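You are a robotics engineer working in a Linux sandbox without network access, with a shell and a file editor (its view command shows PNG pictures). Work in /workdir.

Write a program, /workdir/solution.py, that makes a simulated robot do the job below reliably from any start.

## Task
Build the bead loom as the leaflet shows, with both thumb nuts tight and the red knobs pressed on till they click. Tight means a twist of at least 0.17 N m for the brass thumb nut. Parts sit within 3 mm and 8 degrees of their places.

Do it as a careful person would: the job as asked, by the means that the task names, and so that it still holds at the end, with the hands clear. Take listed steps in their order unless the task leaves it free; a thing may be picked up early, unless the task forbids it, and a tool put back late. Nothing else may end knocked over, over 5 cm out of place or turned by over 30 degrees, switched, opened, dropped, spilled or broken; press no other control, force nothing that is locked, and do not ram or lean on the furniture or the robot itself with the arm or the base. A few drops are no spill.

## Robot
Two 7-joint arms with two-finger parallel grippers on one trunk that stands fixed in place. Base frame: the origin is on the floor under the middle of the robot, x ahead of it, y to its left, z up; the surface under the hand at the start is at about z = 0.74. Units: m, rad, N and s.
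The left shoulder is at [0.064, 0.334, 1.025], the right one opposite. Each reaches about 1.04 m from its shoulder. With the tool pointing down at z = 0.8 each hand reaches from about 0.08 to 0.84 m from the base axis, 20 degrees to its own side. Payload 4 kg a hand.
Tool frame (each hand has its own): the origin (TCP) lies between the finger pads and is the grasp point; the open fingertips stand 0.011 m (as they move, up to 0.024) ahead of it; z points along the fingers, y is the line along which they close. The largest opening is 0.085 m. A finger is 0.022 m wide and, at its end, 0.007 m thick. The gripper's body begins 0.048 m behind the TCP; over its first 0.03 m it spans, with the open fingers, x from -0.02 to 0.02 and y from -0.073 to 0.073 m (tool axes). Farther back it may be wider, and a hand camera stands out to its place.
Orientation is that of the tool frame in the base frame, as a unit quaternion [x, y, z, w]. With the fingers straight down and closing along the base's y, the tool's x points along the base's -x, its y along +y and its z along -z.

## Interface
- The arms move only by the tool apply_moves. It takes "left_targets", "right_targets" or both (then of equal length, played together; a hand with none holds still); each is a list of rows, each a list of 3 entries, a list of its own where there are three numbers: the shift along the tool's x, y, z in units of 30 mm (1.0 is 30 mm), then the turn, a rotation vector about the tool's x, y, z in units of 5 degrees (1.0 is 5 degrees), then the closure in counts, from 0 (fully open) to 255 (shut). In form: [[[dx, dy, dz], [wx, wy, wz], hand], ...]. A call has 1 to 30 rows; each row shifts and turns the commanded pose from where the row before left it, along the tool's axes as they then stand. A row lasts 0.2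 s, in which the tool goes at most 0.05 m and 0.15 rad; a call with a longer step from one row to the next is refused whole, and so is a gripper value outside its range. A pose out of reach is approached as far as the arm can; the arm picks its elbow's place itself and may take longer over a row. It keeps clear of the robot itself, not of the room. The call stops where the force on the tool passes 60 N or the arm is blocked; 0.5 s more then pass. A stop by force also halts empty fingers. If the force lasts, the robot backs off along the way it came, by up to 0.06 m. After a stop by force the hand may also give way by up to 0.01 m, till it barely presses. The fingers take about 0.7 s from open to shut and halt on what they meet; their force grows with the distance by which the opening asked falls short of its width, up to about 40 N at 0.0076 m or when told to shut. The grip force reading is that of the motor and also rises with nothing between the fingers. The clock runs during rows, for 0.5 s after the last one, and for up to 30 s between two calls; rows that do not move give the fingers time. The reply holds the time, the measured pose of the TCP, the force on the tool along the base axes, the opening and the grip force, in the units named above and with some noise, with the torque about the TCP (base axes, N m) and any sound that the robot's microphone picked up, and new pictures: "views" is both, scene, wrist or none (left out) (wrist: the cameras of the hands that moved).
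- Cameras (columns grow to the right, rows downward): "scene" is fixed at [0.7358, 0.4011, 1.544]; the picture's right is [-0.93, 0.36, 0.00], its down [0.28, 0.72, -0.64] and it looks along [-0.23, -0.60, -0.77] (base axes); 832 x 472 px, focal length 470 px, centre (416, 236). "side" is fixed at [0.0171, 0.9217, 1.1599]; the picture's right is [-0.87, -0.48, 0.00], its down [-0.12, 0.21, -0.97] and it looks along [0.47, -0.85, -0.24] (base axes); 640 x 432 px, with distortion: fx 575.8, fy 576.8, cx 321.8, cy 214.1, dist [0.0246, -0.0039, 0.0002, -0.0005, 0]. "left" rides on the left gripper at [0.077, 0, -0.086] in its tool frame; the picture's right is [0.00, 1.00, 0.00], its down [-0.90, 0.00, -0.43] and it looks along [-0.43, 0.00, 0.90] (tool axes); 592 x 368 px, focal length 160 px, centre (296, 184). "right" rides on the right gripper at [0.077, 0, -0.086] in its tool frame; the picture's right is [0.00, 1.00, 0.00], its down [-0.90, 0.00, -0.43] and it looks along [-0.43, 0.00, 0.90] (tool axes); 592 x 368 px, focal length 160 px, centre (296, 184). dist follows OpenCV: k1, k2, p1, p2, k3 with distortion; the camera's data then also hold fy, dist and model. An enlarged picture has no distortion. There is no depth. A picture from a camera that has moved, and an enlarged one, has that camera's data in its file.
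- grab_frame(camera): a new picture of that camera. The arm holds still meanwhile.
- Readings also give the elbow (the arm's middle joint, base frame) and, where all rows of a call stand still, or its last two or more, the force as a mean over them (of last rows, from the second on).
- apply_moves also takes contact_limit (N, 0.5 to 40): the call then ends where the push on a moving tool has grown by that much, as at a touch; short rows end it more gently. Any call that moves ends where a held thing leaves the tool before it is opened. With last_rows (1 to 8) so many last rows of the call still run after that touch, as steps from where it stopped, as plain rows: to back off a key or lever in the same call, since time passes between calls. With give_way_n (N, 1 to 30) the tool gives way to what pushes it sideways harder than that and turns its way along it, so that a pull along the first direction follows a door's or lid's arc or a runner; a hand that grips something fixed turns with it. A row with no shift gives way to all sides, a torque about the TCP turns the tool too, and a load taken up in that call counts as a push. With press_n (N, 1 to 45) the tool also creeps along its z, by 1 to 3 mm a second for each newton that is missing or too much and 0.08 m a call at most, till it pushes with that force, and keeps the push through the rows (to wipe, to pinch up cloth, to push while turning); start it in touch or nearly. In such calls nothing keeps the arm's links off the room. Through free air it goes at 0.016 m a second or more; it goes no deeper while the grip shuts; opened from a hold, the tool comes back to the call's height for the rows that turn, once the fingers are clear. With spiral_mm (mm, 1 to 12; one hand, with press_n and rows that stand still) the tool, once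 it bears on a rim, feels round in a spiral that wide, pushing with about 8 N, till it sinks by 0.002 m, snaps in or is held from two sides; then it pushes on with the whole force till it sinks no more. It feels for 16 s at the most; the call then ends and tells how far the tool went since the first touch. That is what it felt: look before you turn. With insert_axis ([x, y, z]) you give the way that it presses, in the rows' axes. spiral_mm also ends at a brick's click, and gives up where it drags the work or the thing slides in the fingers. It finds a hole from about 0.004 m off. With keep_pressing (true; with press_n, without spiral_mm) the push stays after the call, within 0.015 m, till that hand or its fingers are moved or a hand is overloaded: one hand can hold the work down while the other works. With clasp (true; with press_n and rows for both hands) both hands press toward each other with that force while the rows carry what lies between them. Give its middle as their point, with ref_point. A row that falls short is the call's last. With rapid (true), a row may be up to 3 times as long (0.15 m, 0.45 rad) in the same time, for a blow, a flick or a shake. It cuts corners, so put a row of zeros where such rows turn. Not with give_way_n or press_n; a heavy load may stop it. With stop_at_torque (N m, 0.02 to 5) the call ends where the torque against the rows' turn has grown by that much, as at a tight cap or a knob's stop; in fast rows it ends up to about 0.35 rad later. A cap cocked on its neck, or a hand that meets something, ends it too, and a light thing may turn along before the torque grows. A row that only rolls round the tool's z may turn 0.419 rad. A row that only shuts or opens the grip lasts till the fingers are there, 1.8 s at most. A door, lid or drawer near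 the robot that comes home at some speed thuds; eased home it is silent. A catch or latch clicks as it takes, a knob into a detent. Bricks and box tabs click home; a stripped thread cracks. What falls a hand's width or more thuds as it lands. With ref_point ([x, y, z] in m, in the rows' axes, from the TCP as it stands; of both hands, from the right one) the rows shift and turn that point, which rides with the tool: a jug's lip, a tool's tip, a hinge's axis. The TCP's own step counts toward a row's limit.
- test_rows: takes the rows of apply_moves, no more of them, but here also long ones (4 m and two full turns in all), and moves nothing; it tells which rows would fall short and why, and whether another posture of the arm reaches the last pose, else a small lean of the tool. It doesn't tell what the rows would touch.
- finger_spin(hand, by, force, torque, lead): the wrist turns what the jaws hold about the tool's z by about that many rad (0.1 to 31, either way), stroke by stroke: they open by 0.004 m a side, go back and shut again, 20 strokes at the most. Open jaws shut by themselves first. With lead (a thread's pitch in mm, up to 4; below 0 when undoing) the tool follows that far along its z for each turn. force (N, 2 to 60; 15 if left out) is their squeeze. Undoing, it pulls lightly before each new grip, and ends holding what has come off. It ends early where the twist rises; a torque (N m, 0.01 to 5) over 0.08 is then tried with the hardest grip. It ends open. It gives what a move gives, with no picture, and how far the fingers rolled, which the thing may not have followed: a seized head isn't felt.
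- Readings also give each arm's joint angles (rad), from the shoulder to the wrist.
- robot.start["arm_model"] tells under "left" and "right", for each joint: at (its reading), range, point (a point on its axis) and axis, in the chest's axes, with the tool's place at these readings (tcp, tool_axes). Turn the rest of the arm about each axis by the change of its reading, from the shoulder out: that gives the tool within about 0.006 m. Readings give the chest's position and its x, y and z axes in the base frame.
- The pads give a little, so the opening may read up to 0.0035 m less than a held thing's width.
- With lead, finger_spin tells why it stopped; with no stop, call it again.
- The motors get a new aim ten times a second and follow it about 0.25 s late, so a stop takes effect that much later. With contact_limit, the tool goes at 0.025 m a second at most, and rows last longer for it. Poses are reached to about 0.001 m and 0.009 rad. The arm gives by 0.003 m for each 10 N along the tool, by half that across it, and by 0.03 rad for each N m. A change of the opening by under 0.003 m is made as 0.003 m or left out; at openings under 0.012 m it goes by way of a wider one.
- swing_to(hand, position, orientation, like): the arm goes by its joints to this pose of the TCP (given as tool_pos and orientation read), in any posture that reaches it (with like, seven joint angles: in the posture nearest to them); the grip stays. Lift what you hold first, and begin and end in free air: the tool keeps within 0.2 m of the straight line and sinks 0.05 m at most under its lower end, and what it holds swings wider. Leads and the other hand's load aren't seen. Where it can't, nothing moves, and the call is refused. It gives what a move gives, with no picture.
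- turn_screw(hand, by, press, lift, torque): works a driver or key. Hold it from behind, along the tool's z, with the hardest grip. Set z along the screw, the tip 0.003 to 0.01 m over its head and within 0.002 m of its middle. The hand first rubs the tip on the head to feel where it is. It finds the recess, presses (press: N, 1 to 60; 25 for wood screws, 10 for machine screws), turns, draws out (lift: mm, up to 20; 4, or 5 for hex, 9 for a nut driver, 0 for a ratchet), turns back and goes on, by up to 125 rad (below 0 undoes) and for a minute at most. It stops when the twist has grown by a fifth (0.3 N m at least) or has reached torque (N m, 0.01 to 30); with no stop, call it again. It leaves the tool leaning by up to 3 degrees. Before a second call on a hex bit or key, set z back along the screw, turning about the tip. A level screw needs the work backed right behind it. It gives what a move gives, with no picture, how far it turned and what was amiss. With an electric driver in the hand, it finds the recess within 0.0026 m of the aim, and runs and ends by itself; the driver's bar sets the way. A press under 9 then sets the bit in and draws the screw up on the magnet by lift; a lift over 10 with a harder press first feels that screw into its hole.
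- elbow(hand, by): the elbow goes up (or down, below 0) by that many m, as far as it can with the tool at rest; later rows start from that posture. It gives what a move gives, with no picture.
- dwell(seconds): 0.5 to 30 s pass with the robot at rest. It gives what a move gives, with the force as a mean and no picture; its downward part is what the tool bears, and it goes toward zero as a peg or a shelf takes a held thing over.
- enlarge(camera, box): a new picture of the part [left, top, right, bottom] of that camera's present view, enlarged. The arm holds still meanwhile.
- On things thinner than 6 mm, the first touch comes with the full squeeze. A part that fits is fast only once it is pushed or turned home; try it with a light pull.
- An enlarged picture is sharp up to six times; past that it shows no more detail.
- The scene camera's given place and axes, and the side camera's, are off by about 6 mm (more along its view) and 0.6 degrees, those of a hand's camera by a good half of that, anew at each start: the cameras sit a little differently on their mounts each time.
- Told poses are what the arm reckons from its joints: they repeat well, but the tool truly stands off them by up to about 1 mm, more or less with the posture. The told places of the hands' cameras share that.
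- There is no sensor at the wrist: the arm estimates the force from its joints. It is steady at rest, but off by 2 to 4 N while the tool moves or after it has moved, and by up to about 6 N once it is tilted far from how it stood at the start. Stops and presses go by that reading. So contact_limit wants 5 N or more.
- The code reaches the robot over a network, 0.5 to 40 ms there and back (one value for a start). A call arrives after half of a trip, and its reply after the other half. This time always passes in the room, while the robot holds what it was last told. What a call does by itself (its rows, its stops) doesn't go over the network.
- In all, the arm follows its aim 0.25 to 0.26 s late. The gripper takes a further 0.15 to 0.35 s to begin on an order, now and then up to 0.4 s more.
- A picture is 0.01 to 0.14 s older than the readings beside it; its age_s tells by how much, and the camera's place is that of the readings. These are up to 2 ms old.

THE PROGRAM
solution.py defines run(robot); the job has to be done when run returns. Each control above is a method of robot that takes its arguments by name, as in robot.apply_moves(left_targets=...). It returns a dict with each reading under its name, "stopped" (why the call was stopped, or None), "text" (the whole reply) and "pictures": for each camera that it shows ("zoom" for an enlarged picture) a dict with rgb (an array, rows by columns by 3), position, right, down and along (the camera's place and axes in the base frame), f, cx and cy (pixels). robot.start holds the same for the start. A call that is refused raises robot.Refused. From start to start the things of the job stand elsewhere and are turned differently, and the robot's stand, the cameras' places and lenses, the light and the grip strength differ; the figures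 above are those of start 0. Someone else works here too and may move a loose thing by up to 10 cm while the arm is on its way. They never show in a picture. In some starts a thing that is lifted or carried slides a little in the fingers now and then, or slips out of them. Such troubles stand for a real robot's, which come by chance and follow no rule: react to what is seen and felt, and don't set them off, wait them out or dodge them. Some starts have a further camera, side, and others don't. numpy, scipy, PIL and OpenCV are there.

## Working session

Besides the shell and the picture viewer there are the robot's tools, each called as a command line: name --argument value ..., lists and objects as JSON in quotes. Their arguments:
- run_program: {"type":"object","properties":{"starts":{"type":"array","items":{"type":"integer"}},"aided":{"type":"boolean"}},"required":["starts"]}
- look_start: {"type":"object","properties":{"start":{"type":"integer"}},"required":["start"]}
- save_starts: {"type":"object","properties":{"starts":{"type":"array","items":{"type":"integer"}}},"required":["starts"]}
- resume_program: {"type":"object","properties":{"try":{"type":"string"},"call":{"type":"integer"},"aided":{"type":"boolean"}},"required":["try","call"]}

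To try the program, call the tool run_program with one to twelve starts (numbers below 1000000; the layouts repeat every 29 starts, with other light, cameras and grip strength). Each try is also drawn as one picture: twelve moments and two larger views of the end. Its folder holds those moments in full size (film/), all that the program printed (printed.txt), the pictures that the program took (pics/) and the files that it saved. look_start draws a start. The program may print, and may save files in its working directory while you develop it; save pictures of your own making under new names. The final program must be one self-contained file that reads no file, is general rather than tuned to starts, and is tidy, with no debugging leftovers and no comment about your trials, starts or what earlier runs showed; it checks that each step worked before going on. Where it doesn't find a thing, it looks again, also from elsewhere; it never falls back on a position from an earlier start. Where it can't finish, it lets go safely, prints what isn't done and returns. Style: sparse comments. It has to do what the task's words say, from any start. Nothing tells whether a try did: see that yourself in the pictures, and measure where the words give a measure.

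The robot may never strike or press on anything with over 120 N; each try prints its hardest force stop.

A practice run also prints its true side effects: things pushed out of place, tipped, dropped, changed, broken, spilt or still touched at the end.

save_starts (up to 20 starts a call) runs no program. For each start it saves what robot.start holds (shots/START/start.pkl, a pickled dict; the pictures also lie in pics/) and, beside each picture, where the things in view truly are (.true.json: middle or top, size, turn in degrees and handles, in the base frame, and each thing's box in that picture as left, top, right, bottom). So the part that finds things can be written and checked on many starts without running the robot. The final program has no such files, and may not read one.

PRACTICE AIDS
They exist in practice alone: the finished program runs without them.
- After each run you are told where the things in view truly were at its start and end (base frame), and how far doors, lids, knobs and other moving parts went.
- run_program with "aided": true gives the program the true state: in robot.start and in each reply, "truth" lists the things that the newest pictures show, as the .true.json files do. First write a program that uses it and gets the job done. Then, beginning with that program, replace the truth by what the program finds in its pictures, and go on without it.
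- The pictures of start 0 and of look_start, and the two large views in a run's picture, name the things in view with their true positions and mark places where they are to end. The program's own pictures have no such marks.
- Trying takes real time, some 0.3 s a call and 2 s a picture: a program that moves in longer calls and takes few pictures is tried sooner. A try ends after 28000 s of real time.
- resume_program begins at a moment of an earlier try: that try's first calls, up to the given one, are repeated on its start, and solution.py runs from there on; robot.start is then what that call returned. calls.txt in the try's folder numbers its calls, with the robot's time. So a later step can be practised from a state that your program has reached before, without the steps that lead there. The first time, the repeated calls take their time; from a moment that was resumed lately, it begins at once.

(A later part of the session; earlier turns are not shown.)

```bash
cd /workdir && cat src/h_hands*
```

```text
# ---------------------------------------------------------------- picking up and putting down

Grasp = collections.namedtuple("Grasp", "cost heading lean along play room")
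# Taken with such a lean, a part can be tipped a quarter turn without the hand meeting the table.
RIGHTING = (0.85, 0.95)


def grasp_pose(thing, heading, lean=0.0, along=0.0):
    if thing.body.slabs or thing.lying:
        heading += wrap(2 * (yaw_of(thing.level_frame()) - heading)) / 2
    R, tip = attitude(heading, lean), fingertip(thing.width)
    if thing.lying:
        low = carry(thing.pose, UP * max(thing.grip + along, 0.011)) - UP * min(thing.width / 2 - 1.5 * MM, 0.009)
    elif thing.kind in RACK_PLACES:
        return frame(carry(thing.pose, UP * (thing.grip + 0.012)) - R[:, 2] * (tip - 0.012), R)
    else:
        low = thing.middle + along * thing.pose[:3, 0] + UP * (thing.grip - thing.height / 2)
    offset = R @ (-np.clip(0.015 * lean, -0.009, 0.009), 0, tip)
    lowest = min((R @ (x, 0, tip))[2] for x in (-0.011, 0.011))
    return frame((*(low - offset)[:2], low[2] - lowest), R)


def squared(held):
    """A part's pose in the tool frame, once the pads have centred it."""
    return frame(held[:3, 3] * (1, 0, 1), swung(held[:3, :3], held[:3, 2] * (1, 0, 1)))


def held_by(grasp, thing):
    return squared(inv(grasp_pose(thing, *grasp[1:4])) @ thing.pose)


class Hands(Seeker):
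    def grasps(self, arm, thing, leans, relief):
        """The grasps that are in reach and have room. The more room and the less lean, the lower the cost."""
        headings = HEADINGS
        if thing.body.slabs or thing.lying:
            headings = yaw_of(thing.level_frame()) + np.array([np.pi] if leans is RIGHTING else [np.pi, 0])
        alongs = span(0.03, 0.015) if thing.body.slabs else (0,)
        if thing.lying and thing.kind in RACK_PLACES:
            alongs = np.arange(0 if leans is RIGHTING else -0.045, 0.02, 0.005)
        hands = {play: hand_points(thing.width + play) for play in (0.014, 0.007)[:1 + arm.calibrated]}
        for heading, lean, along in itertools.product(headings, leans, alongs):
            T = grasp_pose(thing, heading, lean, along)
            if arm.reaches(T) and arm.reaches(shifted(T, UP * 0.025)):
                skew = abs(T[:, 1] @ thing.pose[:, 2])
                strain = 5 * abs(lean) + 80 * abs(along) + 0.15 * arm.twist(T) ** 2 + 20 * skew
                for play, points in hands.items():
                    room = relief.room(carry(T, points))
                    if room:
                        yield Grasp(0.02 / room + 0.02 / play + strain, heading, lean, along, play, room)

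    def ways_on(self, kind, place, held):
        """(yaw, hand pose) of the ways in which the right hand can put a part, so held, on that place of the loom."""
        arm, above = self.right, SEATS[kind][1] * MM + 0.01 - place[2, 3]
        for yaw in (0,) if kind == "plain" else HEADINGS:
            T = self.loom.pose @ place @ flat(0, 0, 0, yaw) @ inv(held)
            if arm.reaches(T) and arm.reaches(shifted(T, UP * above)):
                yield yaw, T

    def useful_grasp(self, thing, relief):
        """The right hand's best grasp for taking the thing to the loom or for standing it up, or None."""
        kind, post = thing.kind, thing.kind in RACK_PLACES
        most = 0.75 if post else 0.125 if thing.body.slabs else 0.375
        leans = span(most, 0.125) if thing.upright else RIGHTING if thing.lying else ()
        places = [seat(*step) for step in STEPS if step[0] == kind and not self.seated(*step)]
        for grasp in sorted(self.grasps(self.right, thing, leans, relief)):
            if not (thing.upright or post) or any(self.ways_on(kind, places[0], held_by(grasp, thing))):
                return grasp
        return None

    def handiest(self, kind):
        """(useful grasp or None, thing) for the loose part of this kind that is easiest to take."""
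        options = []
        for thing in self.loose(kind):
            relief = self.relief(thing.underside, thing)
            for way in (thing, thing.reversed()) if thing.lying and kind in REVERSIBLE else (thing,):
                options.append((self.useful_grasp(way, relief), thing, way.pose))
        grasp, thing, pose = min(options, key=lambda o: o[0].cost if o[0] else np.inf)
        thing.pose = pose
        return grasp, thing

    def any_grasps(self, thing):
        """(arm, grasp) for both hands. The map draws the scenery a little too wide, so at need it is trimmed."""
        for trim in range(3):
            relief = self.relief(thing.underside, thing, trim)
            options = [(arm, grasp) for arm in (self.right, self.left)
                       for grasp in self.grasps(arm, thing, np.arange(-0.7, 0.95, 0.1), relief)]
            if options:
                break
        return options

    def pick(self, arm, thing, grasp):
        def pose(above=0.0):
            return shifted(grasp_pose(thing, *grasp[1:4]), UP * above)

        clear = thing.height - thing.grip + 0.012 if thing.upright else 0.04
        self.travel(arm, pose(max(clear + 0.02, OVER_ALL + 0.02 - pose()[2, 3])))
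        if arm.calibrated:
            arm.jaws(OPEN)
            self.inspect(thing.rack or thing, 10)
        arm.jaws(thing.width + grasp.play)
        if arm.go(pose(clear), 0.02, rest=2, **({"contact_limit": 12} if grasp.room < 0.01 else {})):
            if arm.calibrated:
                self.inspect(thing, 3)
            arm.follow(arm.line(pose(clear + 0.005), pose(), 0.004), contact_limit=10)
        short = arm.at[2] - pose()[2, 3] + 1.5 * MM if arm.stopped else 0
        if short > 4 * MM:
            raise Lost(thing)
        arm.settle(pose(short), np.zeros((1, 3)), 0.6 * MM)
        arm.jaws(0)
        if abs(arm.width - thing.width) > 0.004:
            arm.jaws(max(arm.width, thing.width) + grasp.play)
            raise Lost(thing)
        arm.load, thing.in_hand, thing.rack = thing, squared(inv(arm.pose) @ thing.pose), None
        arm.lift(0.025, 0.005)

    def let_go(self, arm):
        thing = arm.load
        arm.load = thing.in_hand = None
        arm.unload()
        arm.jaws(thing.width + 0.01)
        arm.lift(max(thing.height - thing.grip + 0.02, 0.05), 0.012)

    def set_down(self, arm, pose):
        """Lowers the held thing till it, or a fingertip, touches down, and lets go."""
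        thing = arm.load
        T = pose @ inv(thing.in_hand)
        self.travel(arm, shifted(T, UP * 0.025))
        sunk = self.level + MM - carry(T, hand_blocks(thing.width)[0])[:, 2].min()
        if not arm.go(shifted(T, UP * max(0, sunk)), 0.002, contact_limit=10):
            arm.lift(MM)
        thing.pose = pose
        self.let_go(arm)

    def free_spots(self, thing):
        """Places on the bare table in easy reach of the right hand, the roomy and near ones first."""
        room = ndimage.distance_transform_edt(self.heights(thing) == 0) * CELL
        away = norm(GRID_XY - self.right.shoulder[:2], axis=-1)
        cost = norm(GRID_XY - thing.middle[:2], axis=-1) - 8 * np.minimum(room, thing.length / 2 + 0.04)
        near = (away > 0.33) & (away < self.right.reach - 0.04)
        free = (self.bare & near & (room > thing.width / 2 + 0.012))[::8, ::8]
        return GRID_XY[::8, ::8][free][np.argsort(cost[::8, ::8][free])]

    def landings(self, arm, thing, grasp, tip):
        """(cost, pose) of ways to put the thing down, tipped by that angle, so that the right hand can use it."""
        held, relief = held_by(grasp, thing), self.relief(TABLE, thing)
        points = np.concatenate([hand_points(thing.width + 0.014), filled(thing.corners(held), 0.008)])
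        for spot in self.free_spots(thing):
            for swing in sorted(span(2.1, 0.35), key=abs):
                R = attitude(arm.bearing(spot) + swing, grasp.lean + tip) @ held[:3, :3]
                level = R[:, 2] * ((0, 0, 1) if abs(R[2, 2]) > 0.7 else (1, 1, 0))
                there = resting(thing.kind, np.append(spot, self.level), swung(R, level))
                T = there.pose @ inv(held)
                if arm.reaches(T) and arm.reaches(shifted(T, UP * 0.025)) and relief.room(carry(T, points)) >= 0.01:
                    onward = self.useful_grasp(there, relief)
                    if onward:
                        yield onward.cost + 0.02 / relief.room(carry(T, points)), there.pose
                        break

    def ferry(self, thing, options, tip=0.0):
        """Moves an awkwardly placed part with one of these (arm, grasp)."""
        for arm, grasp in sorted(options, key=lambda o: o[1].cost + 1.5 * (o[0] is self.left))[:40:4]:
            places = list(itertools.islice(self.landings(arm, thing, grasp, tip), 6))
            if places:
                break
        else:
            return False
        if not arm.calibrated:
            before = thing.middle
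            self.find(thing)
            if norm(thing.middle - before) > 0.015:
                return True
        self.pick(arm, thing, grasp)
        self.set_down(arm, min(places, key=lambda place: round(place[0], 1))[1])
        if not thing.upright:
            self.find(thing)
        return True

    def fingertips_on(self, point, leans=(0,)):
        """The pose with the most room in which the shut right fingers touch the point from above."""
        arm, points = self.right, hand_points(0)
        relief, options = self.relief(point[2]), []
        for heading, lean in itertools.product(HEADINGS, leans):
            T = frame(point, attitude(heading, lean)) @ frame((0.011 * np.sign(lean), 0, -fingertip(0)))
            room = relief.room(carry(T, points))
            if room and arm.reaches(T):
                options.append((0.02 / room + 5 * abs(lean) + 0.15 * arm.twist(T) ** 2, T))
        if not options:
            raise Trouble("the fingertips have no room")
        return min(options, key=lambda o: o[0])[1]

    def drag_way(self, thing):
        """The shortest free way to where a board or a lying post can be taken, or None. A post goes lengthwise."""
        def handy(stage):
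            if thing.lying:
                return not self.clutter[cell(stage.middle)] and any(self.grasps(arm, stage, span(0.6, 0.2), relief))
            return self.useful_grasp(stage, relief)

        arm, relief = self.right, self.relief(thing.underside, thing)
        taken = self.heights(thing) > max(0, thing.underside - TABLE) + 0.003
        headings, margin = arm.bearing(thing.middle) + np.array([0, 0.5, -0.5, 1, -1, 1.57, -1.57, 3.14]), 0.002
        if thing.lying:
            headings, margin = yaw_of(thing.level_frame()) + np.array([0, np.pi]), -0.005
        for length, heading in itertools.product(np.arange(0.025, 0.16, 0.015), headings):
            way = -length * attitude(heading)[:, 0]
            stages = [Thing(thing.kind, shifted(thing.pose, t * way)) for t in (0.35, 0.7, 1)]
            if not any(taken[stage.footprint() < margin].any() for stage in stages) and all(map(handy, stages[1:])):
                return way
        return None

    def topple_way(self, thing):
        """Toward the freer side of a board that stands on edge."""
        heights, across = self.heights(thing), 0.05 * thing.level_frame()[:3, 1]
        return min((across, -across), key=lambda way: heights[thing.footprint(GRID_XY - way[:2]) < 0.02].sum())

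    def drag(self, thing):
        """Slides a part over the table under the fingertips, or pulls it over."""
        arm, way = self.right, self.drag_way(thing) if thing.upright or thing.lying else self.topple_way(thing)
        if way is None:
            return False
        top = np.mean(sorted(thing.corners(), key=lambda corner: corner[2])[4:], 0)
        T = self.fingertips_on(top, (0,) if thing.lying else np.arange(0, 0.7, 0.1))
        self.travel(arm, shifted(T, UP * 0.14))
        self.inspect(thing, 10)
        arm.jaws(0)
        if not (arm.go(shifted(T, UP * 0.006), 0.02, contact_limit=12) and arm.press(10, 0.012)):
            raise Lost(thing)
        arm.go(shifted(arm.aim, way), 0.004)
        arm.lift(0.04, 0.006)
        self.note(thing, shifted(thing.pose, way))
        self.find(thing)
        return True

    def holds(self, spot):
        """(cost, end, pose) of the left hand's grips on an axle that leave the right hand room at the spot."""
        arm, points = self.left, hand_points(0.008)
        leftward = np.cross(UP, attitude(self.right.bearing(spot))[:, 0])
        for end in ENDS:
            axle = Thing("axle", self.loom.pose @ seat("disc", end))
            for grasp in self.grasps(arm, axle, span(1.05, 0.15), self.relief(TABLE, self.seated("roller", end))):
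                T = grasp_pose(axle, *grasp[1:4])
                P = carry(T, points) - spot
                apart = norm(P[P[:, 2] > 0.06, :2], axis=1).min()
                aside = (arm.shoulder + arm.to_wrist(T) - spot) @ leftward
                if apart > 0.085 and aside > 0.14 and arm.reaches(shifted(T, UP * 0.15)):
                    strain = (arm.wrist(T) - (0, 0.9, 0)) ** 2 @ (0.7, 4, 0.5)
                    yield strain - 150 * min(apart, 0.12) - 30 * min(aside, 0.25), end, T

    def hold_loom(self, spot):
        arm = self.left
        _, end, T = min(self.holds(spot), key=lambda hold: hold[0], default=(0, 0, None))
        if not end:
            raise Trouble("the left hand cannot reach the loom")
        arm.closure = 150
        self.travel(arm, shifted(T, UP * 0.05))
        if not arm.go(T, 0.004, contact_limit=12):
            raise Lost(self.top_side())
        arm.jaws(0)
        if abs(arm.width - SIZES["axle"][0]) > 0.004:
            raise Lost(self.top_side())
        self.held_end = end

    def release_loom(self):
        self.park(self.right)
        self.busy, self.held_end = self.left, 0
        self.left.jaws(0.03)
        self.left.lift(0.05, 0.012)

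    def fetch(self, kind):
        """Takes a loose part of this kind into the right hand."""
        for _ in range(6):
            grasp, thing = self.handiest(kind)
            if grasp and (thing.upright or kind in RACK_PLACES):
                return self.pick(self.right, thing, grasp)
            if grasp and self.ferry(thing, [(self.right, grasp)], -np.pi / 2):
                continue
            if thing.body.slabs and self.drag(thing):
                continue
            if (thing.lying or kind not in PINNED) and self.ferry(thing, self.any_grasps(thing)):
                continue
            if (thing.upright and kind in RACK_PLACES) or not self.drag(thing):
                break
        raise Lost(thing, "cannot be picked up")
```

```bash
cd /workdir && cat src/i_build*
```

```text
# ---------------------------------------------------------------- putting together

TWIST = 0.17
# A single reading of the twist can be far off, so the fewer agree, the higher they have to be.
MARGINS = (0.19, 0.07, 0.05, 0.04, 0.03, 0.025, 0.02)
PITCH = 1 * MM
TRIES = 9
SHIFTS = (0.0, 0.03, -0.03)


class Builder(Hands):
    def measure_held(self):
        """Finds how the part sits in the fingers. A slide down and a slide sideways look much alike,
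        so the sideways one has to fit better."""
        def trial(steps, spread):
            start = search(thing.body, pose, shots, steps, about=pads)
            found, share, _ = fit(thing.body, start, shots, spread, about=pads)
            return share - min(40 * norm((found - pose)[:2, 3]), 0.15), found

        arm, thing = self.right, self.right.load
        pose, most = arm.pose @ thing.in_hand, min((thing.height - thing.grip) / MM - 2, 30)
        pads = frame(carry(arm.pose, UP * 0.014), attitude(tilt_and_heading(arm.pose)[1]))
        shots = [arm.look([thing.corners(pose), thing.corners(pose) - UP * most * MM / 2], 0.012)]
        trials = [trial(sweep(y=span(1.5, 0.3), z=np.arange(-3, most, 0.3)), (0.02, 1, 1, 3, 0.2, 10)),
                  trial(sweep(span(4, 0.3), span(1.5, 0.3)), (1, 1, 0.2, 3, 1, 10))]
        if max(merit for merit, _ in trials) < 0.56:
            trials.append(trial(sweep(span(8, 0.8), z=span(8, 1), pitch=span(200, 20)), (3, 1, 3, 3, 30, 10)))
        thing.in_hand = inv(arm.pose) @ max(trials, key=lambda t: t[0])[1]

    def measure_loom(self, x):
        """Finds the loom again, from the stretch of its upper board round x."""
        arm, board = self.right, self.top_side()
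        x = np.clip(x, -0.08, 0.08)
        stretches = [(x - 0.055, x + 0.055)] if abs(x) > 0.05 else [(-0.13, -0.03), (0.03, 0.13)]
        shots = [arm.look(carry(board.pose, list(itertools.product(xs, (-0.028, 0.028), (0.012,)))), 0.01)
                 for xs in stretches]
        about, steps = board.pose @ frame((x, 0, 0)), sweep(span(6, 0.75), span(6, 0.75), yaw=span(50, 10))
        if self.held_end:
            about = self.loom.pose @ seat("disc", self.held_end)
            steps = sweep(span(3.75, 0.75), span(3.75, 0.75), yaw=np.arange(-220, 50, 5))
            for shot in shots:
                shot.clear &= shot.past_fingers(self.left, 3 * MM)
        screens = self.screens(board)
        pose = search(board.body, board.pose, shots, steps, screens, about)
        pose, share, _ = fit(board.body, pose, shots, (5, 5, 0.15, 0.2, 0.2, 30), screens, about)
        if share < 0.42:
            raise Lost(board)
        self.note(board, pose)
        return shots

    def sight(self, kind, place):
        """The place in the base frame, from a close look at the hole, bolt or axle that the part has to meet."""
        arm, mouth, pose = self.right, MOUTHS[kind], self.loom.pose @ frame((*place[:2, 3], 0))
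        top = SEATS[kind][1] * MM
        spots = [(end * ROLLER[0] * MM, 0, top - 0.03) for end in ENDS] if kind == "plain" else [(0, 0, top)]
        shots = [arm.look(carry(pose, spot), 0.035) for spot in spots]
        screens = [(arm.load.body, arm.pose @ arm.load.in_hand)]
        seen = search(mouth, pose, shots, sweep(span(2, 0.25), span(2, 0.25)), screens)
        seen, share, _ = fit(mouth, seen, shots, (1, 1, 0.01, 0.01, 0.01, 5), screens, reaches=(4, 2))
        return (seen if share > 0.5 else pose) @ inv(pose) @ self.loom.pose @ place

    def placing(self, place):
        """The held part's seat on the loom, turned so that the hand has the most room there."""
        arm, thing = self.right, self.right.load
        relief, points = self.relief(TABLE + place[2, 3]), hand_points(thing.width + 0.01)
        options = [(0.02 / (relief.room(carry(T, points)) + 1e-4) + 0.1 * arm.twist(T) ** 2
                    + 0.2 * norm(turn_of(T[:3, :3] @ arm.pose[:3, :3].T)), yaw)
                   for yaw, T in self.ways_on(thing.kind, place, thing.in_hand)]
        if not options:
            raise Trouble(f"the {thing.name}'s place is out of reach")
        return place @ flat(0, 0, 0, min(options)[1])

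    def line_up(self, place):
        """Brings the held part's foot just over its place, and gives that place in the base frame."""
        arm, thing = self.right, self.right.load
        mouth = SEATS[thing.kind][1] * MM - place[2, 3]

        def hand(target, above):
            return shifted(target, UP * above) @ inv(thing.in_hand)

        high = OVER_ALL - TABLE - place[2, 3]
        over = hand(self.loom.pose @ place, high)
        asides = [end * 0.115 * over[:3, 1] for end in ENDS] if thing.body.slabs else [
            -(0.05 + 0.17 * min(0, over[2, 0])) * over[:3, 0]]
        self.travel(arm, min((shifted(over, aside * (1, 1, 0)) for aside in asides),
                             key=lambda T: abs(arm.stretch(T) - 0.45)))
        self.measure_held()
        self.measure_loom(place[0, 3])
        if not thing.body.slabs:
            back = -0.08 * max(0, over[2, 0] + 0.06) * unit(over[:3, 0] * (1, 1, 0))
            arm.go(shifted(hand(self.loom.pose @ place, high), back))
            arm.go(shifted(hand(self.loom.pose @ place, mouth + 0.035), back), 0.02, rest=2)
        target = self.sight(thing.kind, place)
        arm.go(hand(target, mouth + 0.025), 0.02, rest=2)
        self.measure_held()
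        tips = [(end * ROLLER[0] * MM, 0, 0) for end in ENDS] if thing.body.slabs else [(0, 0, 0)]
        arm.settle(hand(target, mouth + 0.004), carry(thing.in_hand, tips))
        return target

    def standoff(self, target):
        """How far the held part's underside is above its home, at its highest."""
        thing = self.right.load
        ends = [(end * ROLLER[0] * MM * len(thing.body.slabs), 0, 0) for end in ENDS]
        return carry(inv(target) @ self.right.pose @ thing.in_hand, ends)[:, 2].max()

    def peck(self, snags):
        """Lifts the held pin off the rim and moves it beside the spot where it has sunk deepest."""
        arm = self.right
        best = np.argmin([p[2] + 0.08 * MM * i for i, p in enumerate(snags)])
        aside = (0.6 + 0.3 * (len(snags) - best)) * MM * attitude(2.4 * len(snags))[:, 0]
        arm.follow([frame(p + UP * 0.003, arm.aim[:3, :3]) for p in (arm.at, snags[best] + aside)], 1)

    def slide_home(self, target):
        """Lowers the held part in short pushes, and feels round wherever it catches. A spiral would drag
        a pin over the bolted side and shake the combs out, so pins peck instead."""
        arm, thing = self.right, self.right.load
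        near, snags, pin = SEATS[thing.kind][3] * MM, [], thing.kind in PINNED
        for _ in range(24):
            left = self.standoff(target)
            if 0.045 < left < 0.1 and arm.lift(0.01 - left, 0.005, contact_limit=15):
                continue
            arm.lift(-np.clip(left + 0.003, 0.003, 0.008), 1.2 * MM, rest=1)
            if arm.at[2] - arm.aim[2, 3] < 1.8 * MM and self.standoff(target) > -0.008:
                continue
            arm.unload()
            if self.standoff(target) < near or len(snags) == (12 if pin else 3):
                break
            snags.append(arm.at)
            if pin:
                self.peck(snags)
                continue
            arm.follow([], 3, press_n=10, spiral_mm=2 + len(snags), insert_axis=(-arm.aim[2, :3]).tolist())
            if left - self.standoff(target) < 0.002 and len(snags) > 1:
                break
        if not -0.002 < self.standoff(target) < near:
            self.measure_held()
        return -0.007 < self.standoff(target) < near + MM

    def review(self):
        """Checks that no hole for a comb or roller shows dark and empty."""
        self.hover_across(self.loom.pose, 0.2, 0.077)
        self.right.jaws(OPEN)
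        angles = np.linspace(0, 2 * np.pi, 16)
        ring = 0.013 * np.stack([np.cos(angles), np.sin(angles), 0 * angles], 1)
        for kind, (end, shot) in itertools.product(PINNED, zip(ENDS, self.measure_loom(0))):
            mouth = self.loom.pose @ seat(kind, end) @ frame(UP * 0.011)
            hole, wood = (shot.colours(shot.project(carry(mouth, P)))[:, 0] for P in (0.12 * ring, ring))
            if hole.mean() < 0.45 * np.median(wood):
                self.find(self.seated(kind, end))
                if not self.seated(kind, end):
                    raise Trouble(f"a {kind} has left its hole")
                self.seated(kind, end).done = True

    def put_on(self, kind, end):
        arm = self.right
        if not arm.load:
            if kind == "plain":
                self.review()
            self.fetch(kind)
        thing, place = arm.load, self.placing(seat(kind, end))
        target = self.line_up(place)
        if not self.slide_home(target):
            arm.lift(SEATS[kind][1] * MM + 0.01 - place[2, 3] - self.standoff(target), 0.003)
            raise Trouble(f"the {thing.name} does not go home")
        thing.seat, thing.pose, thing.twists = place, self.loom.pose @ place, []
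        self.let_go(arm)
        return thing

    def free_swing(self, nut):
        """The widest range of headings through which the hand can turn the nut."""
        arm, relief, points = self.right, self.relief(TABLE + nut.seat[2, 3] + 0.027), hand_points(nut.width + 0.01)
        headings = arm.bearing(nut.middle) + span(2.35, 0.094)
        free = [relief.room(carry(grasp_pose(nut, heading), points)) >= 0.01 for heading in headings]
        labels, count = ndimage.label(free)
        widest = max((headings[labels == label + 1] for label in range(count)), key=len, default=())
        if len(widest) < 12:
            raise Trouble("the hand has no room to turn the thumb nut")
        return widest[0], widest[-1]

    def measure_nut(self, nut):
        """Finds the nut on its bolt, and gives its height over the plain side."""
        arm = self.right
        self.measure_loom(nut.seat[0, 3])
        home, shots = self.loom.pose @ nut.seat, [arm.look(nut.corners(), 0.015)]
        pose = search(nut.body, home, shots, sweep(span(1, 0.25), span(1, 0.25), np.arange(-1, 11, 0.3)))
        nut.pose, share, _ = fit(nut.body, pose, shots, (0.5, 0.5, 1, 0.1, 0.1, 0.1))
        if share < 0.3:
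            raise Lost(nut)
        return nut.pose[2, 3] - home[2, 3]

    def grip_nut(self, nut):
        self.right.jaws(0)
        if abs(self.right.width - nut.width) > 0.004:
            raise Lost(nut)

    def run_down(self, nut, angle):
        arm = self.right
        self.grip_nut(nut)
        arm.lift(-0.003, 0.003)
        arm.spin(angle, 0.3)
        arm.unload()
        arm.jaws(nut.width + 0.01)

    def try_twist(self, nut, seated):
        """Turns the nut on a little, and gives the twist with which it resists. The torque reading wanders
        whenever the arm moves, so its zero is taken by opening the fingers."""
        arm = self.right
        self.grip_nut(nut)
        if not seated:
            arm.spin(0.6, 0.05, stop_at_torque=0.17)
        arm.spin(0.09 if seated else 0.06, 0.05)
        loaded = arm.torque[2]
        arm.jaws(nut.width + 0.01)
        return loaded - arm.torque[2]

    def tighten(self, nut):
        """Runs the nut down in long strokes and tightens it in short ones, while the left hand holds the loom."""
        def seated():
            return max(nut.twists[-5:], default=0) > 0.11

        def tight():
            return any(twist > TWIST + margin for twist, margin in zip(sorted(nut.twists)[::-1], MARGINS))

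        def turned():
            return (first + 0.1 - yaw_of(arm.aim)) % (2 * np.pi) - 0.1

        nut.pose = shifted(self.loom.pose @ nut.seat, UP * 0.007)
        self.hold_loom(nut.middle)
        arm, (last, first) = self.right, self.free_swing(nut)
        grip = grasp_pose(nut, first)
        self.travel(arm, shifted(grip, UP * 0.025))
        arm.jaws(nut.width + 0.01)
        for _ in range(4 + int(75 / (first - last))):
            gap = self.measure_nut(nut)
            if tight() and gap < 1.5 * MM:
                return self.release_loom()
            drift = grasp_pose(nut, first)[:3, 3] - grip[:3, 3]
            grip = shifted(grip, drift if norm(drift[:2]) > 2 * MM else UP * drift[2])
            arm.go(shifted(grip, UP * MM), 0.006, rest=1)
            free = 0 if nut.twists else 2 * np.pi * (gap - 0.6 * MM) / PITCH
            if free > 1:
                self.run_down(nut, min(free, first - last))
            while free <= 1 and not tight() and turned() < (0.5 if seated() else min(first - last - 0.6, 2.5)):
                nut.twists.append(self.try_twist(nut, seated()))
            arm.lift(0.025, 0.01)
            arm.spin(-turned(), 0.41, rest=2)
        nut.twists.clear()
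        raise Trouble("the thumb nut does not get tight")

    def press_on(self, knob):
        """Presses the knob with the shut fingers till it clicks."""
        arm, clicks = self.right, self.right.clicks
        home = self.fingertips_on(carry(self.loom.pose @ knob.seat, UP * knob.height))
        self.travel(arm, shifted(home, UP * 0.04))
        arm.jaws(0)
        arm.go(shifted(home, UP * 0.007), 0.01, rest=1)
        arm.press(53, 0.012, until=lambda: arm.clicks > clicks)
        arm.go(shifted(home, UP * 0.04), 0.006)
        if arm.clicks == clicks:
            self.measure_loom(knob.seat[0, 3])
            raise Lost(knob)

    def step(self, kind, end):
        clicks = self.right.clicks
        thing = self.seated(kind, end) or self.put_on(kind, end)
        if kind == "nut":
            self.tighten(thing)
        if kind == "knob" and self.right.clicks == clicks:
            self.press_on(thing)
        thing.done = True

    def take_in(self, trouble):
        """Marks what went astray."""
        arm = self.busy
        if isinstance(trouble, Slipped):
            thing = arm.load
            thing.lost, thing.pose = True, arm.pose @ thing.in_hand
            arm.load = thing.in_hand = None
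        if isinstance(trouble, Lost):
            trouble.thing.lost = (trouble.thing.rack or trouble.thing).lost = True

    def get_clear(self, keep):
        """Frees and raises the hand at work. It puts back what it holds, unless that is the kind to keep."""
        arm = self.busy
        if arm.cramped:
            arm.back_off()
            arm.raise_elbow()
        if not arm.load and arm.closure == 255 and arm.width > 0.005:
            arm.unload()
            arm.jaws(arm.width + 0.01)
        arm.lift(np.clip(OVER_ALL + 0.02 - arm.at[2], 0, 0.1), 0.01)
        if arm.cramped:
            self.park(arm)
        if self.held_end:
            self.release_loom()
        if arm.load and (arm.load.kind != keep or arm is self.left):
            self.set_down(arm, arm.load.pose)

    def prepare(self):
        self.park(self.right)
        for shift in SHIFTS:
            try:
                return self.take_stock(shift)
            except Trouble as error:
                trouble = error
        raise trouble

    def undone(self):
        return [step for step in STEPS if not (self.seated(*step) and self.seated(*step).done)]

    def assemble(self):
        failures, trouble = collections.Counter(), None
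        while self.undone():
            step = self.undone()[0]
            if failures[step] == TRIES:
                raise Trouble(str(trouble))
            try:
                if trouble:
                    regrip = failures[step] in ((5,) if step[0] in RACK_PLACES else (2, 5, 8))
                    self.get_clear(None if regrip else step[0])
                self.find_lost(step[0], SHIFTS[failures[step] // 2 % len(SHIFTS)])
                self.step(*step)
                trouble = None
            except (Trouble, self.robot.Refused) as error:
                trouble = error
                failures[step] += 1
                self.take_in(trouble)

    def finish(self):
        self.get_clear(None)
        self.park(self.busy)


def run(robot):
    builder = Builder(robot)
    try:
        builder.prepare()
        builder.assemble()
        twists = " and ".join(f"{max(builder.seated('nut', end).twists):.2f}" for end in ENDS)
        print(f"The loom is built. The nuts took {twists} N m, and both knobs clicked.")
    except Exception as trouble:
        print(f"Stopped: {trouble}. Not done:", ", ".join(NAMES.get(kind, kind) for kind, _ in builder.undone()))
    try:
        builder.finish()
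    except (Trouble, robot.Refused) as trouble:
        print(f"The hand is not parked: {trouble}.")
```

```bash
cd /workdir && cat dev/harness.py dev/r.py dev/t.py tmp/st.py tmp/brief.py; ls runs/054_start154 runs/054_start143 | head -80
```

```text
# ================= DEV HARNESS
import pickle, time, traceback, functools, sys
_FITS = []; _DROP = {}; _DROPS = collections.Counter(); _RNG = np.random.default_rng(); _B = [None]; _STACK = []
np.set_printoptions(suppress=True, linewidth=200, precision=2)
_LOG = open('log.txt', 'w'); _N = [0]; _D = [0]; _T0 = time.time(); _IND = [0]; _SUM = []; _LOST = [0]
def log(*a):
    print(f'[{_N[0]}]' + ' ' * _IND[0], *a, file=_LOG, flush=True)
def ps(T):
    return f'{(T[:3,3]*1000).round(1)} yaw {np.degrees(yaw_of(T)):.1f} ax {(T[:2,2]*1000).round(0)}'
class _Rob:
    def __init__(s, r): s._r = r; s.start = r.start; s.Refused = r.Refused; s.truth = []
    def maybe_drop(s, kw):
        b = _B[0]; side = 'left' if 'left_targets' in kw else 'right'; arm = getattr(b, side); rows = kw[side + '_targets']
        if not arm.load: s.fuse = None; return
        if vars(s).get('fuse') is None:
            n = _DROPS[arm.load]; s.fuse = _RNG.choice([_RNG.integers(2, 8), _RNG.integers(5, 45), _RNG.integers(5, 45)]) if _RNG.random() < _DROP.get(arm.load.kind, 0) * 0.25 ** n else 1e9
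        if len(kw) > 1 or 'slide_home' in _STACK: return
        s.fuse -= len(rows)
        if s.fuse >= 0: return
        k = max(1, len(rows) + s.fuse); s.fuse = 1e9; _DROPS[arm.load] += 1
        wide = int(255 * (1 - (arm.load.width + 0.008) / OPEN)); still = [[0, 0, 0], [0, 0, 0]]
        s._r.apply_moves(**{side + '_targets': (rows[:max(0, k - 3)] + [r[:2] + [wide] for r in rows[max(0, k - 3):k]] + [still + [wide]] * 3)[:30]})
        r = s._r.apply_moves(**{side + '_targets': [still + [255]] * 2}); _N[0] += 1
        r['stopped'] = 'DROPPED; the commanded pose is now the measured one'; r['text'] += '\n' + r['stopped']
        return r
    def __getattr__(s, k):
        if k.startswith('_'): raise AttributeError(k)
        def f(**kw):
            _N[0] += 1
            r = s.maybe_drop(kw) if k == 'apply_moves' and _DROP else None
            r = r or getattr(s._r, k)(**kw)
            if r.get('truth'): s.truth = r['truth']; s.truths = (vars(s).get('truths', []) + [s.truth])[-4:]
            if k not in ('enlarge', 'grab_frame'):
                side = 'left' if 'left_targets' in kw else 'right'
                ex = [l for l in r['text'].split('\n') if not l.startswith(('left_', 'right_', 'chest', 'time')) and 'joints allow' not in l and 'stops so far' not in l]
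                opt = {a: b for a, b in kw.items() if 'targets' not in a and 'axis' not in a}
                if (ex and k != 'elbow') or r['stopped']:
                    log('  >', k, opt, ex, 't', r.get('time'), r.get(side + '_tool_pos'), 'F', r.get(side + '_wrist_force'), 'T', r.get(side + '_ft_torque'), 'w', r.get(side + '_grip_width'))
            return r
        return f
def _pack(shots): return [dict(f=s.f, centre=s.centre, told=s.told, tool=s.tool, width=s.width, mount=s.arm.mount, white=s.arm.white, jpg=cv2.imencode('.jpg', s.rgb.astype(np.uint8), [1, 97, cv2.IMWRITE_JPEG_SAMPLING_FACTOR, cv2.IMWRITE_JPEG_SAMPLING_FACTOR_444])[1]) for s in shots]
_si = Shot.__init__
def _shot_init(s, picture, arm):
    _si(s, picture, arm); s.width = arm.width
Shot.__init__ = _shot_init
_fit = fit
def fit(body, pose, shots, spread, screens=(), about=None, reaches=(6, 3, 2)):
    out = _fit(body, pose, shots, spread, screens, about, reaches)
    if sys._getframe(1).f_code.co_name == 'refine': return out
    _FITS.append(dict(n=_D[0], call=_N[0], kind=next((k for k, b in BODIES.items() if b is body), 'x'), start=pose, pose=out[0], share=out[1], by=sys._getframe(1).f_code.co_name,
                      shots=_pack(shots)))
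    name = next((k for k, b in BODIES.items() if b is body), 'x')
    d = inv(pose) @ out[0]
    log('fit', name, f'#{_D[0]} share {out[1]:.2f} n', sum(len(t.P) for t in out[2]), ps(out[0]), 'd', d[:3, 3] * 1000, (turn_of(d[:3, :3]) * 1000).round(0))
    ims = []
    for s in shots:
        im = cv2.resize(s.rgb.astype(np.uint8), None, fx=2, fy=2, interpolation=cv2.INTER_CUBIC)
        for t in out[2]:
            if t.shot is s:
                for u, m, w in zip(s.project(carry(out[0], t.P)), t.miss(out[0]), t.weight):
                    cv2.circle(im, tuple(int(v) for v in (u + .5) * 2), 1, (0, 255, 0) if abs(m) < 1 and w > .45 else (255, 0, 255), -1)
        ims.append(im)
    cv2.imwrite(f'dbg_{_D[0]:03d}_{name}_c{_N[0]}.jpg', np.vstack(ims)[..., ::-1], [1, 80]); _D[0] += 1
    return out
def _short(a):
    if isinstance(a, Thing): return a.kind + str((a.middle * 1000).round(0)) + ('' if a.pose[2, 2] > .999 else str(a.pose[:3, 2].round(2)))
    if isinstance(a, Arm): return a.side
    if isinstance(a, Survey) or (isinstance(a, list) and a and not isinstance(a[0], float)): return ''
    if isinstance(a, np.ndarray): return ps(a) if a.shape == (4, 4) else '..'
    if isinstance(a, (tuple, list)): return '(' + ','.join(_short(x) for x in a[:6]) + ')'
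    if isinstance(a, float): return f'{a:.4g}'
    return str(a)[:30]
def _wrap(cls, name):
    f = getattr(cls, name)
    def g(self, *a, **k):
        name == 'best_way' or log(name, *[_short(x) for x in a]); _IND[0] += 1; _STACK.append(name)
        if cls is not Arm: _B[0] = self
        if name == 'find': _save(self, 'find')
        try:
            r = f(self, *a, **k)
        except Trouble as e:
            if not hasattr(e, 'seen'):
                e.seen = 1; _LOST[0] += name == 'find'; log('!!!', type(e).__name__, e); _SUM.append(f'{_N[0]}:{name}:{str(e)[:60]}')
            if _LOST[0] > 2: raise RuntimeError('abort')
            raise
        finally: _IND[0] -= 1; _STACK.pop()
        if name == 'settle':
            log(' miss', ((carry(a[0], a[1]) - carry(self.pose, a[1])) * 1000).round(2).tolist(), 'rot', (turn_of(a[0][:3, :3] @ self.pose[:3, :3].T) * 1000).round(0), 'F', self.force)
        elif name in ('measure_held', 'pick') and self.busy.load:
            log(' in_hand', ps(self.busy.load.in_hand), 'w', self.busy.width)
        elif name == 'hold_loom':
            log(' left', self.left.joints, self.left.width, self.left.force)
        elif name == 'calibrate':
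            log(' mount', self.right.mount[:3, 3] * 1000, turn_of(self.right.mount[:3, :3]) * 1000)
        elif name == 'look_around':
            cv2.imwrite(f'dbg_{_D[0]:03d}_around_c{_N[0]}.jpg', np.vstack([np.hstack([s.rgb.astype(np.uint8) for s in r.shots[i:i + 2]]) for i in (0, 2)])[..., ::-1], [1, 85]); _D[0] += 1
            _FITS.append(dict(n=_D[0], call=_N[0], kind='x', by='around', shots=_pack(r.shots)))
            log(' truth', *sorted({f"{t['name'].split()[1]}{[round(v * 1000) for v in t['centre']]}t{t.get('tilt', 0):.0f}" for ts in vars(self.robot).get('truths', []) for t in ts if norm(a[0][:2] - t['centre'][:2]) < a[1] and ' ' in t['name']}))
        elif name in ('measure_loom', 'scan', 'leads'): pass
        elif r is not None: log(' ->', _short(r))
        if name == 'take_stock':
            for t in self.things: log('   ', t.kind, ps(t.pose))
        if name in ('prepare', 'put_on', 'step', 'fetch', 'take_in'): _save(self, name)
        return r
    setattr(cls, name, g)
def _save(b, name):
    th = b.things
    ix = lambda t: th.index(t) if t in th else None
    st = {k: v for k, v in vars(b).items() if not isinstance(v, (Arm, Thing)) and k not in ('things', 'robot') and not callable(v)}
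    st['scenery'] = st['scenery'].astype(np.float16)
    import gzip
    pickle.dump(dict(st=st, things=[{k: (ix(v) if k == 'rack' else v) for k, v in vars(t).items() if k != 'body'} for t in th], loom=ix(b.loom), busy=b.busy.side,
        arms={a.side: {k: (ix(v) if k == 'load' else v) for k, v in vars(a).items() if k != 'robot'} for a in (b.left, b.right)}), gzip.open(f'state_{_N[0]:04d}_{name}.pkl', 'wb'))
def restore(robot, path):
    import gzip, glob
    path = sorted(glob.glob(path))[-1]
    d = pickle.load(gzip.open(path)); b = Builder.__new__(Builder); vars(b).update(d['st']); b.scenery = b.scenery.astype(np.float32); b.robot = robot
    b.things = [Thing(t['kind'], t['pose']) for t in d['things']]
    for t, s in zip(b.things, d['things']):
        vars(t).update(s); t.rack = None if s['rack'] is None else b.things[s['rack']]
        t.width, t.height, t.grip = SIZES[t.kind]
    b.loom = b.things[d['loom']]
    for k, v in d['arms'].items():
        a = Arm.__new__(Arm); vars(a).update(v); a.robot = robot; setattr(b, k, a); a.load = None if a.load is None else b.things[a.load]
    b.busy = getattr(b, d['busy'])
    if not hasattr(b, 'clutter'):
        b.clutter, b.loom_held = np.zeros(GRID, bool), False
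        for a in (b.left, b.right): a.limits, a.cramped = np.array([2.2, 1.95, 2.4]), False
    for a in (b.left, b.right): a.trail = vars(a).get('trail', [a.pose])
    if not hasattr(b, 'held_end'): b.held_end = 0
    _N[0] = int(path.split('state_')[1][:4])
    return b
for _n, _f in list((n, c) for c in Builder.__mro__[:-1] for n, f in vars(c).items() if callable(f) and not isinstance(f, staticmethod)):
    if _n not in ('__init__', 'loose', 'heights', 'screens', 'build', 'standoff', 'travel', 'note', 'top_side', 'persist', 'useful_grasp', 'grasps', 'free_spots', 'guesses', 'vacant', 'board_guesses', 'round_guesses', 'post_guesses', 'set_scenery', 'seated', 'in_place', 'supports', 'riders', 'relief', 'landings', 'undone', 'assemble', 'any_grasps', 'holds', 'ways_on', 'handiest', 'grip_nut', 'set_clutter', 'find_lost'): _wrap(_f, _n)
_wrap(Arm, 'settle')
_run = run
def main(robot): _run(robot)
def run(robot):
    try: main(_Rob(robot))
    except Exception: log(traceback.format_exc()); print(traceback.format_exc().strip().split('\n')[-1][-100:])
    pickle.dump(_FITS, open('fits.pkl', 'wb'))
    print('real', round(time.time() - _T0), 's;', _SUM)
_CASES = [('046_start125/state_0278_find', 13)]
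def main(robot):
    c, n = min(_CASES, key=lambda c: norm(restore(robot, f'/workdir/runs/{c[0]}.pkl').right.at - robot.start['right_tool_pos']))
    b = restore(robot, f'/workdir/runs/{c}.pkl'); STEPS[n:] = []
    b.clutter = ndimage.binary_dilation(ndimage.binary_opening(ndimage.binary_erosion(b.clutter, iterations=3), np.ones((17, 17))) | (b.scenery > 0.03), iterations=3)
    b.get_clear(None)
    b.assemble()
    b.finish()
_DROP.update(spacer=.5, comb=.5, roller=.5, plain=.4, nut=.5, disc=.5, knob=.5)
exec(open('/workdir/tmp/load.py').read())
import gzip
_h=open('/workdir/dev/harness.py').read()
_N=[0]
exec(_h[_h.index('def restore'):_h.index('for _n, _f in list')])
exec(_h[_h.index('def ps'):_h.index('class _Rob')])
import sys,re
for r in sys.argv[1:]:
    out=[]; last=None; t=''; tw=0
    for l in open(f'/workdir/runs/{r}/log.txt'):
        m=re.match(r'\[(\d+)\] +(.*)',l)
        if not m: continue
        prev,t=t,m[2]
        if t.startswith('step '): out.append(f'\n  {m[1]} {t[5:].strip()}:')
        elif not out: continue
        elif t.startswith('fit bolted'):
            p=re.search(r'\[ *(\S+) +(\S+) .*?\] yaw (\S+)',t); p=[float(p[i]) for i in (1,2,3)]
            if last and max(abs(a-b) for a,b in zip(p,last))>1.6: out.append('loom(%.1f,%.1f,%.1f)'%tuple(a-b for a,b in zip(p,last)))
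            last=p
        elif 'since the first touch' in t: out.append('spiral'+str([round(float(v)*1000,1) for v in re.search(r'touch: \[(.*?)\]',t)[1].split(',')]).replace(' ',''))
        elif 'spiral' in t: out.append('spiral?')
        elif t.startswith('!!!'): out.append(t[2:60].replace(' the ',' ').replace(' is not where it was','').replace(' slipped out of fingers','').strip())
        elif 'heard' in t: out.append(re.search(r"heard: (.*?)'",t)[1])
        elif t.startswith('in_hand'):
            p=re.search(r'\[ *(\S+) +(\S+) +(\S+) *\] yaw \S+ ax \[ *(\S+) +(\S+) *\]',t); p=[float(p[i]) for i in (1,2,3,4,5)]
            if ih and (abs(p[0]-ih[0])>1.2 or abs(p[2]-ih[2])>1.2): out.append('slid(%.1f,%.1f,%.0f)'%(p[0]-ih[0],p[2]-ih[2],p[3]-ih[3]))
            ih=p
        elif t.startswith('pick '): ih=None
        elif t.startswith(('ferry','drag')): out.append(t.split()[0])
        elif t.startswith('try_twist'): tw=1
        elif t.startswith('->') and tw:
            tw=0
            if float(t[3:])>.08: out.append('tw'+t[4:])
        elif t.startswith('left '): out.append('held')
        elif 'out of reach' in t: out.append('REACH')
    print(r,re.sub(r'\n  \d+ \w+ -?\d:(?= \n|$)','',' '.join(out)).replace('\n ',' |'))
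runs/054_start143:
calls.txt
dbg_000_x_c35.jpg
dbg_001_x_c35.jpg
dbg_002_x_c37.jpg
dbg_003_x_c37.jpg
dbg_004_bolted_c40.jpg
dbg_005_bolted_c43.jpg
dbg_006_bolted_c46.jpg
dbg_007_bolted_c49.jpg
dbg_008_bolted_c52.jpg
dbg_009_x_c55.jpg
dbg_010_rack_c55.jpg
dbg_011_rack_c55.jpg
dbg_012_rack_c55.jpg
dbg_013_rack_c55.jpg
dbg_014_rack_c55.jpg
dbg_015_rack_c55.jpg
dbg_016_plain_c55.jpg
dbg_017_nut_c55.jpg
dbg_018_nut_c55.jpg
dbg_019_nut_c55.jpg
dbg_020_nut_c55.jpg
dbg_021_nut_c55.jpg
dbg_022_nut_c55.jpg
dbg_023_nut_c55.jpg
dbg_024_nut_c55.jpg
dbg_025_nut_c55.jpg
dbg_026_nut_c55.jpg
dbg_027_nut_c55.jpg
dbg_028_nut_c55.jpg
dbg_029_nut_c55.jpg
dbg_030_nut_c55.jpg
dbg_031_disc_c55.jpg
dbg_032_disc_c55.jpg
dbg_033_disc_c55.jpg
dbg_034_disc_c55.jpg
dbg_035_disc_c55.jpg
dbg_036_disc_c55.jpg
dbg_037_disc_c55.jpg
dbg_038_disc_c55.jpg
dbg_039_disc_c55.jpg
dbg_040_disc_c55.jpg
dbg_041_disc_c55.jpg
dbg_042_disc_c55.jpg
dbg_043_disc_c55.jpg
dbg_044_disc_c55.jpg
dbg_045_knob_c55.jpg
dbg_046_knob_c55.jpg
dbg_047_knob_c55.jpg
dbg_048_knob_c55.jpg
dbg_049_knob_c55.jpg
dbg_050_knob_c55.jpg
dbg_051_knob_c55.jpg
dbg_052_knob_c55.jpg
dbg_053_knob_c55.jpg
dbg_054_knob_c55.jpg
dbg_055_knob_c55.jpg
dbg_056_knob_c55.jpg
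dbg_057_knob_c55.jpg
dbg_058_rack_c58.jpg
dbg_059_spacer_c61.jpg
dbg_060_spacer_c67.jpg
dbg_061_spacer_c67.jpg
dbg_062_bolted_c69.jpg
dbg_063_x_c72.jpg
dbg_064_spacer_c74.jpg
dbg_065_spacer_c74.jpg
dbg_066_rack_c96.jpg
dbg_067_spacer_c99.jpg
dbg_068_spacer_c107.jpg
dbg_069_spacer_c107.jpg
dbg_070_bolted_c109.jpg
dbg_071_x_c112.jpg
dbg_072_spacer_c114.jpg
dbg_073_spacer_c114.jpg
dbg_074_rack_c128.jpg
dbg_075_comb_c131.jpg
dbg_076_comb_c137.jpg
dbg_077_comb_c137.jpg
```

```bash
cd /workdir && python3 tmp/brief.py runs/054_start143 runs/054_start139 2>&1 | cut -c1-220 | head -150
```

```text
Traceback (most recent call last):
  File "/workdir/tmp/brief.py", line 4, in <module>
    for l in open(f'/workdir/runs/{r}/log.txt'):
             ~~~~^^^^^^^^^^^^^^^^^^^^^^^^^^^^^^
FileNotFoundError: [Errno 2] No such file or directory: '/workdir/runs/runs/054_start143/log.txt'
```

```bash
cd /workdir; python3 tmp/brief.py 054_start143 054_start139 054_start144 054_start154; ls runs/054_start143 | grep -v dbg_ | tr '\n' ' '
```

```text
054_start143     | 152 comb 1: slid(-0.5,3.7,0) slid(-16.6,2.6,192) ! Trouble comb does not go home  | 213 comb 1: loom(-6.1,-1.3,-0.5) slid(-10.0,-3.4,114) ! Trouble comb does not go home  | 268 comb 1: slid(2.3,1.0,-1) slid(3.7,1.7,0) ! Trouble comb does not go home  | 290 comb 1: slid(-1.3,2.8,0) loom(-3.8,0.9,-2.3) slid(-16.7,-8.5,181) ! Trouble comb does not go home  | 317 comb 1: slid(4.9,-7.6,7) slid(2.6,-3.4,0)    | 393 plain 0: ! Trouble a comb has left its hole  | 414 comb -1: ferry slid(-3.7,3.1,0)  | 481 plain 0: ! Trouble a comb has left its hole  | 502 comb 1: ferry thud, thud ! Slipped comb   | 597 plain 0: spiral[0.0,0.1,-8.0]  | 641 nut -1: ! Slipped thumb nut  | 669 nut -1: thud ! Slipped thumb nut  | 697 nut -1: held tw.13 tw.3 tw.21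 tw.13 tw.17 tw.29  | 910 nut 1: held tw.1 tw.22 tw.29 tw.17 tw.12 tw.16 tw.36    | 1212 knob -1: snap  | 1254 knob 1: snap
054_start139   | 90 spacer 1: loom(2.2,1.0,-0.9)  | 128 comb -1: loom(-1.7,0.9,-0.4)   | 180 roller -1: slid(0.0,1.6,0) thud ! Slipped roller thud, thud, thud ! Trouble roller was not found ! Trouble roller was not found REACH ! Trouble arm fell short of a pose ! Trouble roller was not found
054_start144       | 212 roller 1: slid(0.0,-4.0,0) slid(0.0,5.2,0)  | 280 plain 0: drag drag_way spiral[-1.4,0.3,-8.3]  | 343 nut -1: held tw.18 tw.13 tw.11 tw.2 tw.3 tw.41  | 549 nut 1: held tw.22 tw.26 tw.26   | 792 disc 1: ferry thud ! Slipped ratchet disc   | 870 knob -1: ! Slipped knob  | 899 knob -1: ferry drag ferry drag thud ferry drag ferry drag thud ferry drag ferry drag ! Lost knob cannot be picked up  | 1094 knob -1: ferry drag ferry drag thud ferry ! Slipped knob  | 1184 knob -1: ferry drag ferry drag ! Trouble fingertips have no room  | 1215 knob -1: ferry drag ! Trouble fingertips have no room  | 1216 knob -1: ferry drag ! Trouble fingertips have no room  | 1217 knob -1: ferry drag ! Trouble fingertips have no room  | 1218 knob -1: ferry drag ! Trouble fingertips have no room  | 1219 knob -1: ferry drag ! Trouble fingertips have no room
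054_start154  | 55 spacer -1: spiral[0.7,-2.4,-80.6]  | 94 spacer 1: loom(-2.1,-1.6,-0.3)   | 156 comb 1: loom(2.1,-1.9,-0.2)   | 222 roller 1: loom(1.9,-0.4,0.2)  | 257 plain 0: spiral[-1.8,-0.4,-8.1]  | 304 nut -1: held tw.1 tw.25 tw.13 tw.35  | 495 nut 1: held tw.22 tw.24 tw.3 tw.35   | 719 disc 1: ferry ! Lost ratchet disc  | 742 disc 1: ferry ! Lost ratchet disc  | 765 disc 1: ferry drag drag_way ! Trouble fingertips have no room  | 766 disc 1: ferry drag drag_way ! Trouble fingertips have no room  | 767 disc 1: ferry drag drag_way ! Trouble fingertips have no room  | 768 disc 1: ferry drag drag_way ! Trouble fingertips have no room  | 769 disc 1: ferry drag drag_way ! Trouble fingertips have no room  | 770 disc 1: ferry drag drag_way ! Trouble fingertips have no room  | 771 disc 1: ferry drag drag_way ! Trouble fingertips have no room
calls.txt film film.png fits.pkl log.txt pics printed.txt solution.py state_0055_prepare.pkl state_0065_fetch.pkl state_0093_put_on.pkl state_0093_step.pkl state_0105_fetch.pkl state_0125_put_on.pkl state_0125_step.pkl state_0135_fetch.pkl state_0152_put_on.pkl state_0152_step.pkl state_0162_fetch.pkl state_0212_take_in.pkl state_0267_take_in.pkl state_0289_take_in.pkl state_0316_take_in.pkl state_0341_put_on.pkl state_0341_step.pkl state_0351_fetch.pkl state_0367_put_on.pkl state_0367_step.pkl state_0377_fetch.pkl state_0393_put_on.pkl state_0393_step.pkl state_0397_find.pkl state_0413_take_in.pkl state_0429_find.pkl state_0456_fetch.pkl state_0481_put_on.pkl state_0481_step.pkl state_0485_find.pkl state_0501_take_in.pkl state_0519_find.pkl state_0545_fetch.pkl state_0546_take_in.pkl state_0547_find.pkl state_0573_fetch.pkl state_0597_put_on.pkl state_0597_step.pkl state_0612_fetch.pkl state_0641_put_on.pkl state_0641_step.pkl state_0651_fetch.pkl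 state_0652_take_in.pkl state_0653_find.pkl state_0679_fetch.pkl state_0680_take_in.pkl state_0681_find.pkl state_0707_fetch.pkl state_0726_put_on.pkl state_0910_step.pkl state_0924_fetch.pkl state_0950_put_on.pkl state_1144_step.pkl state_1158_fetch.pkl state_1176_put_on.pkl state_1176_step.pkl state_1188_fetch.pkl state_1212_put_on.pkl state_1212_step.pkl state_1222_fetch.pkl state_1246_put_on.pkl state_1254_step.pkl state_1264_fetch.pkl state_1287_put_on.pkl state_1295_step.pkl 
```

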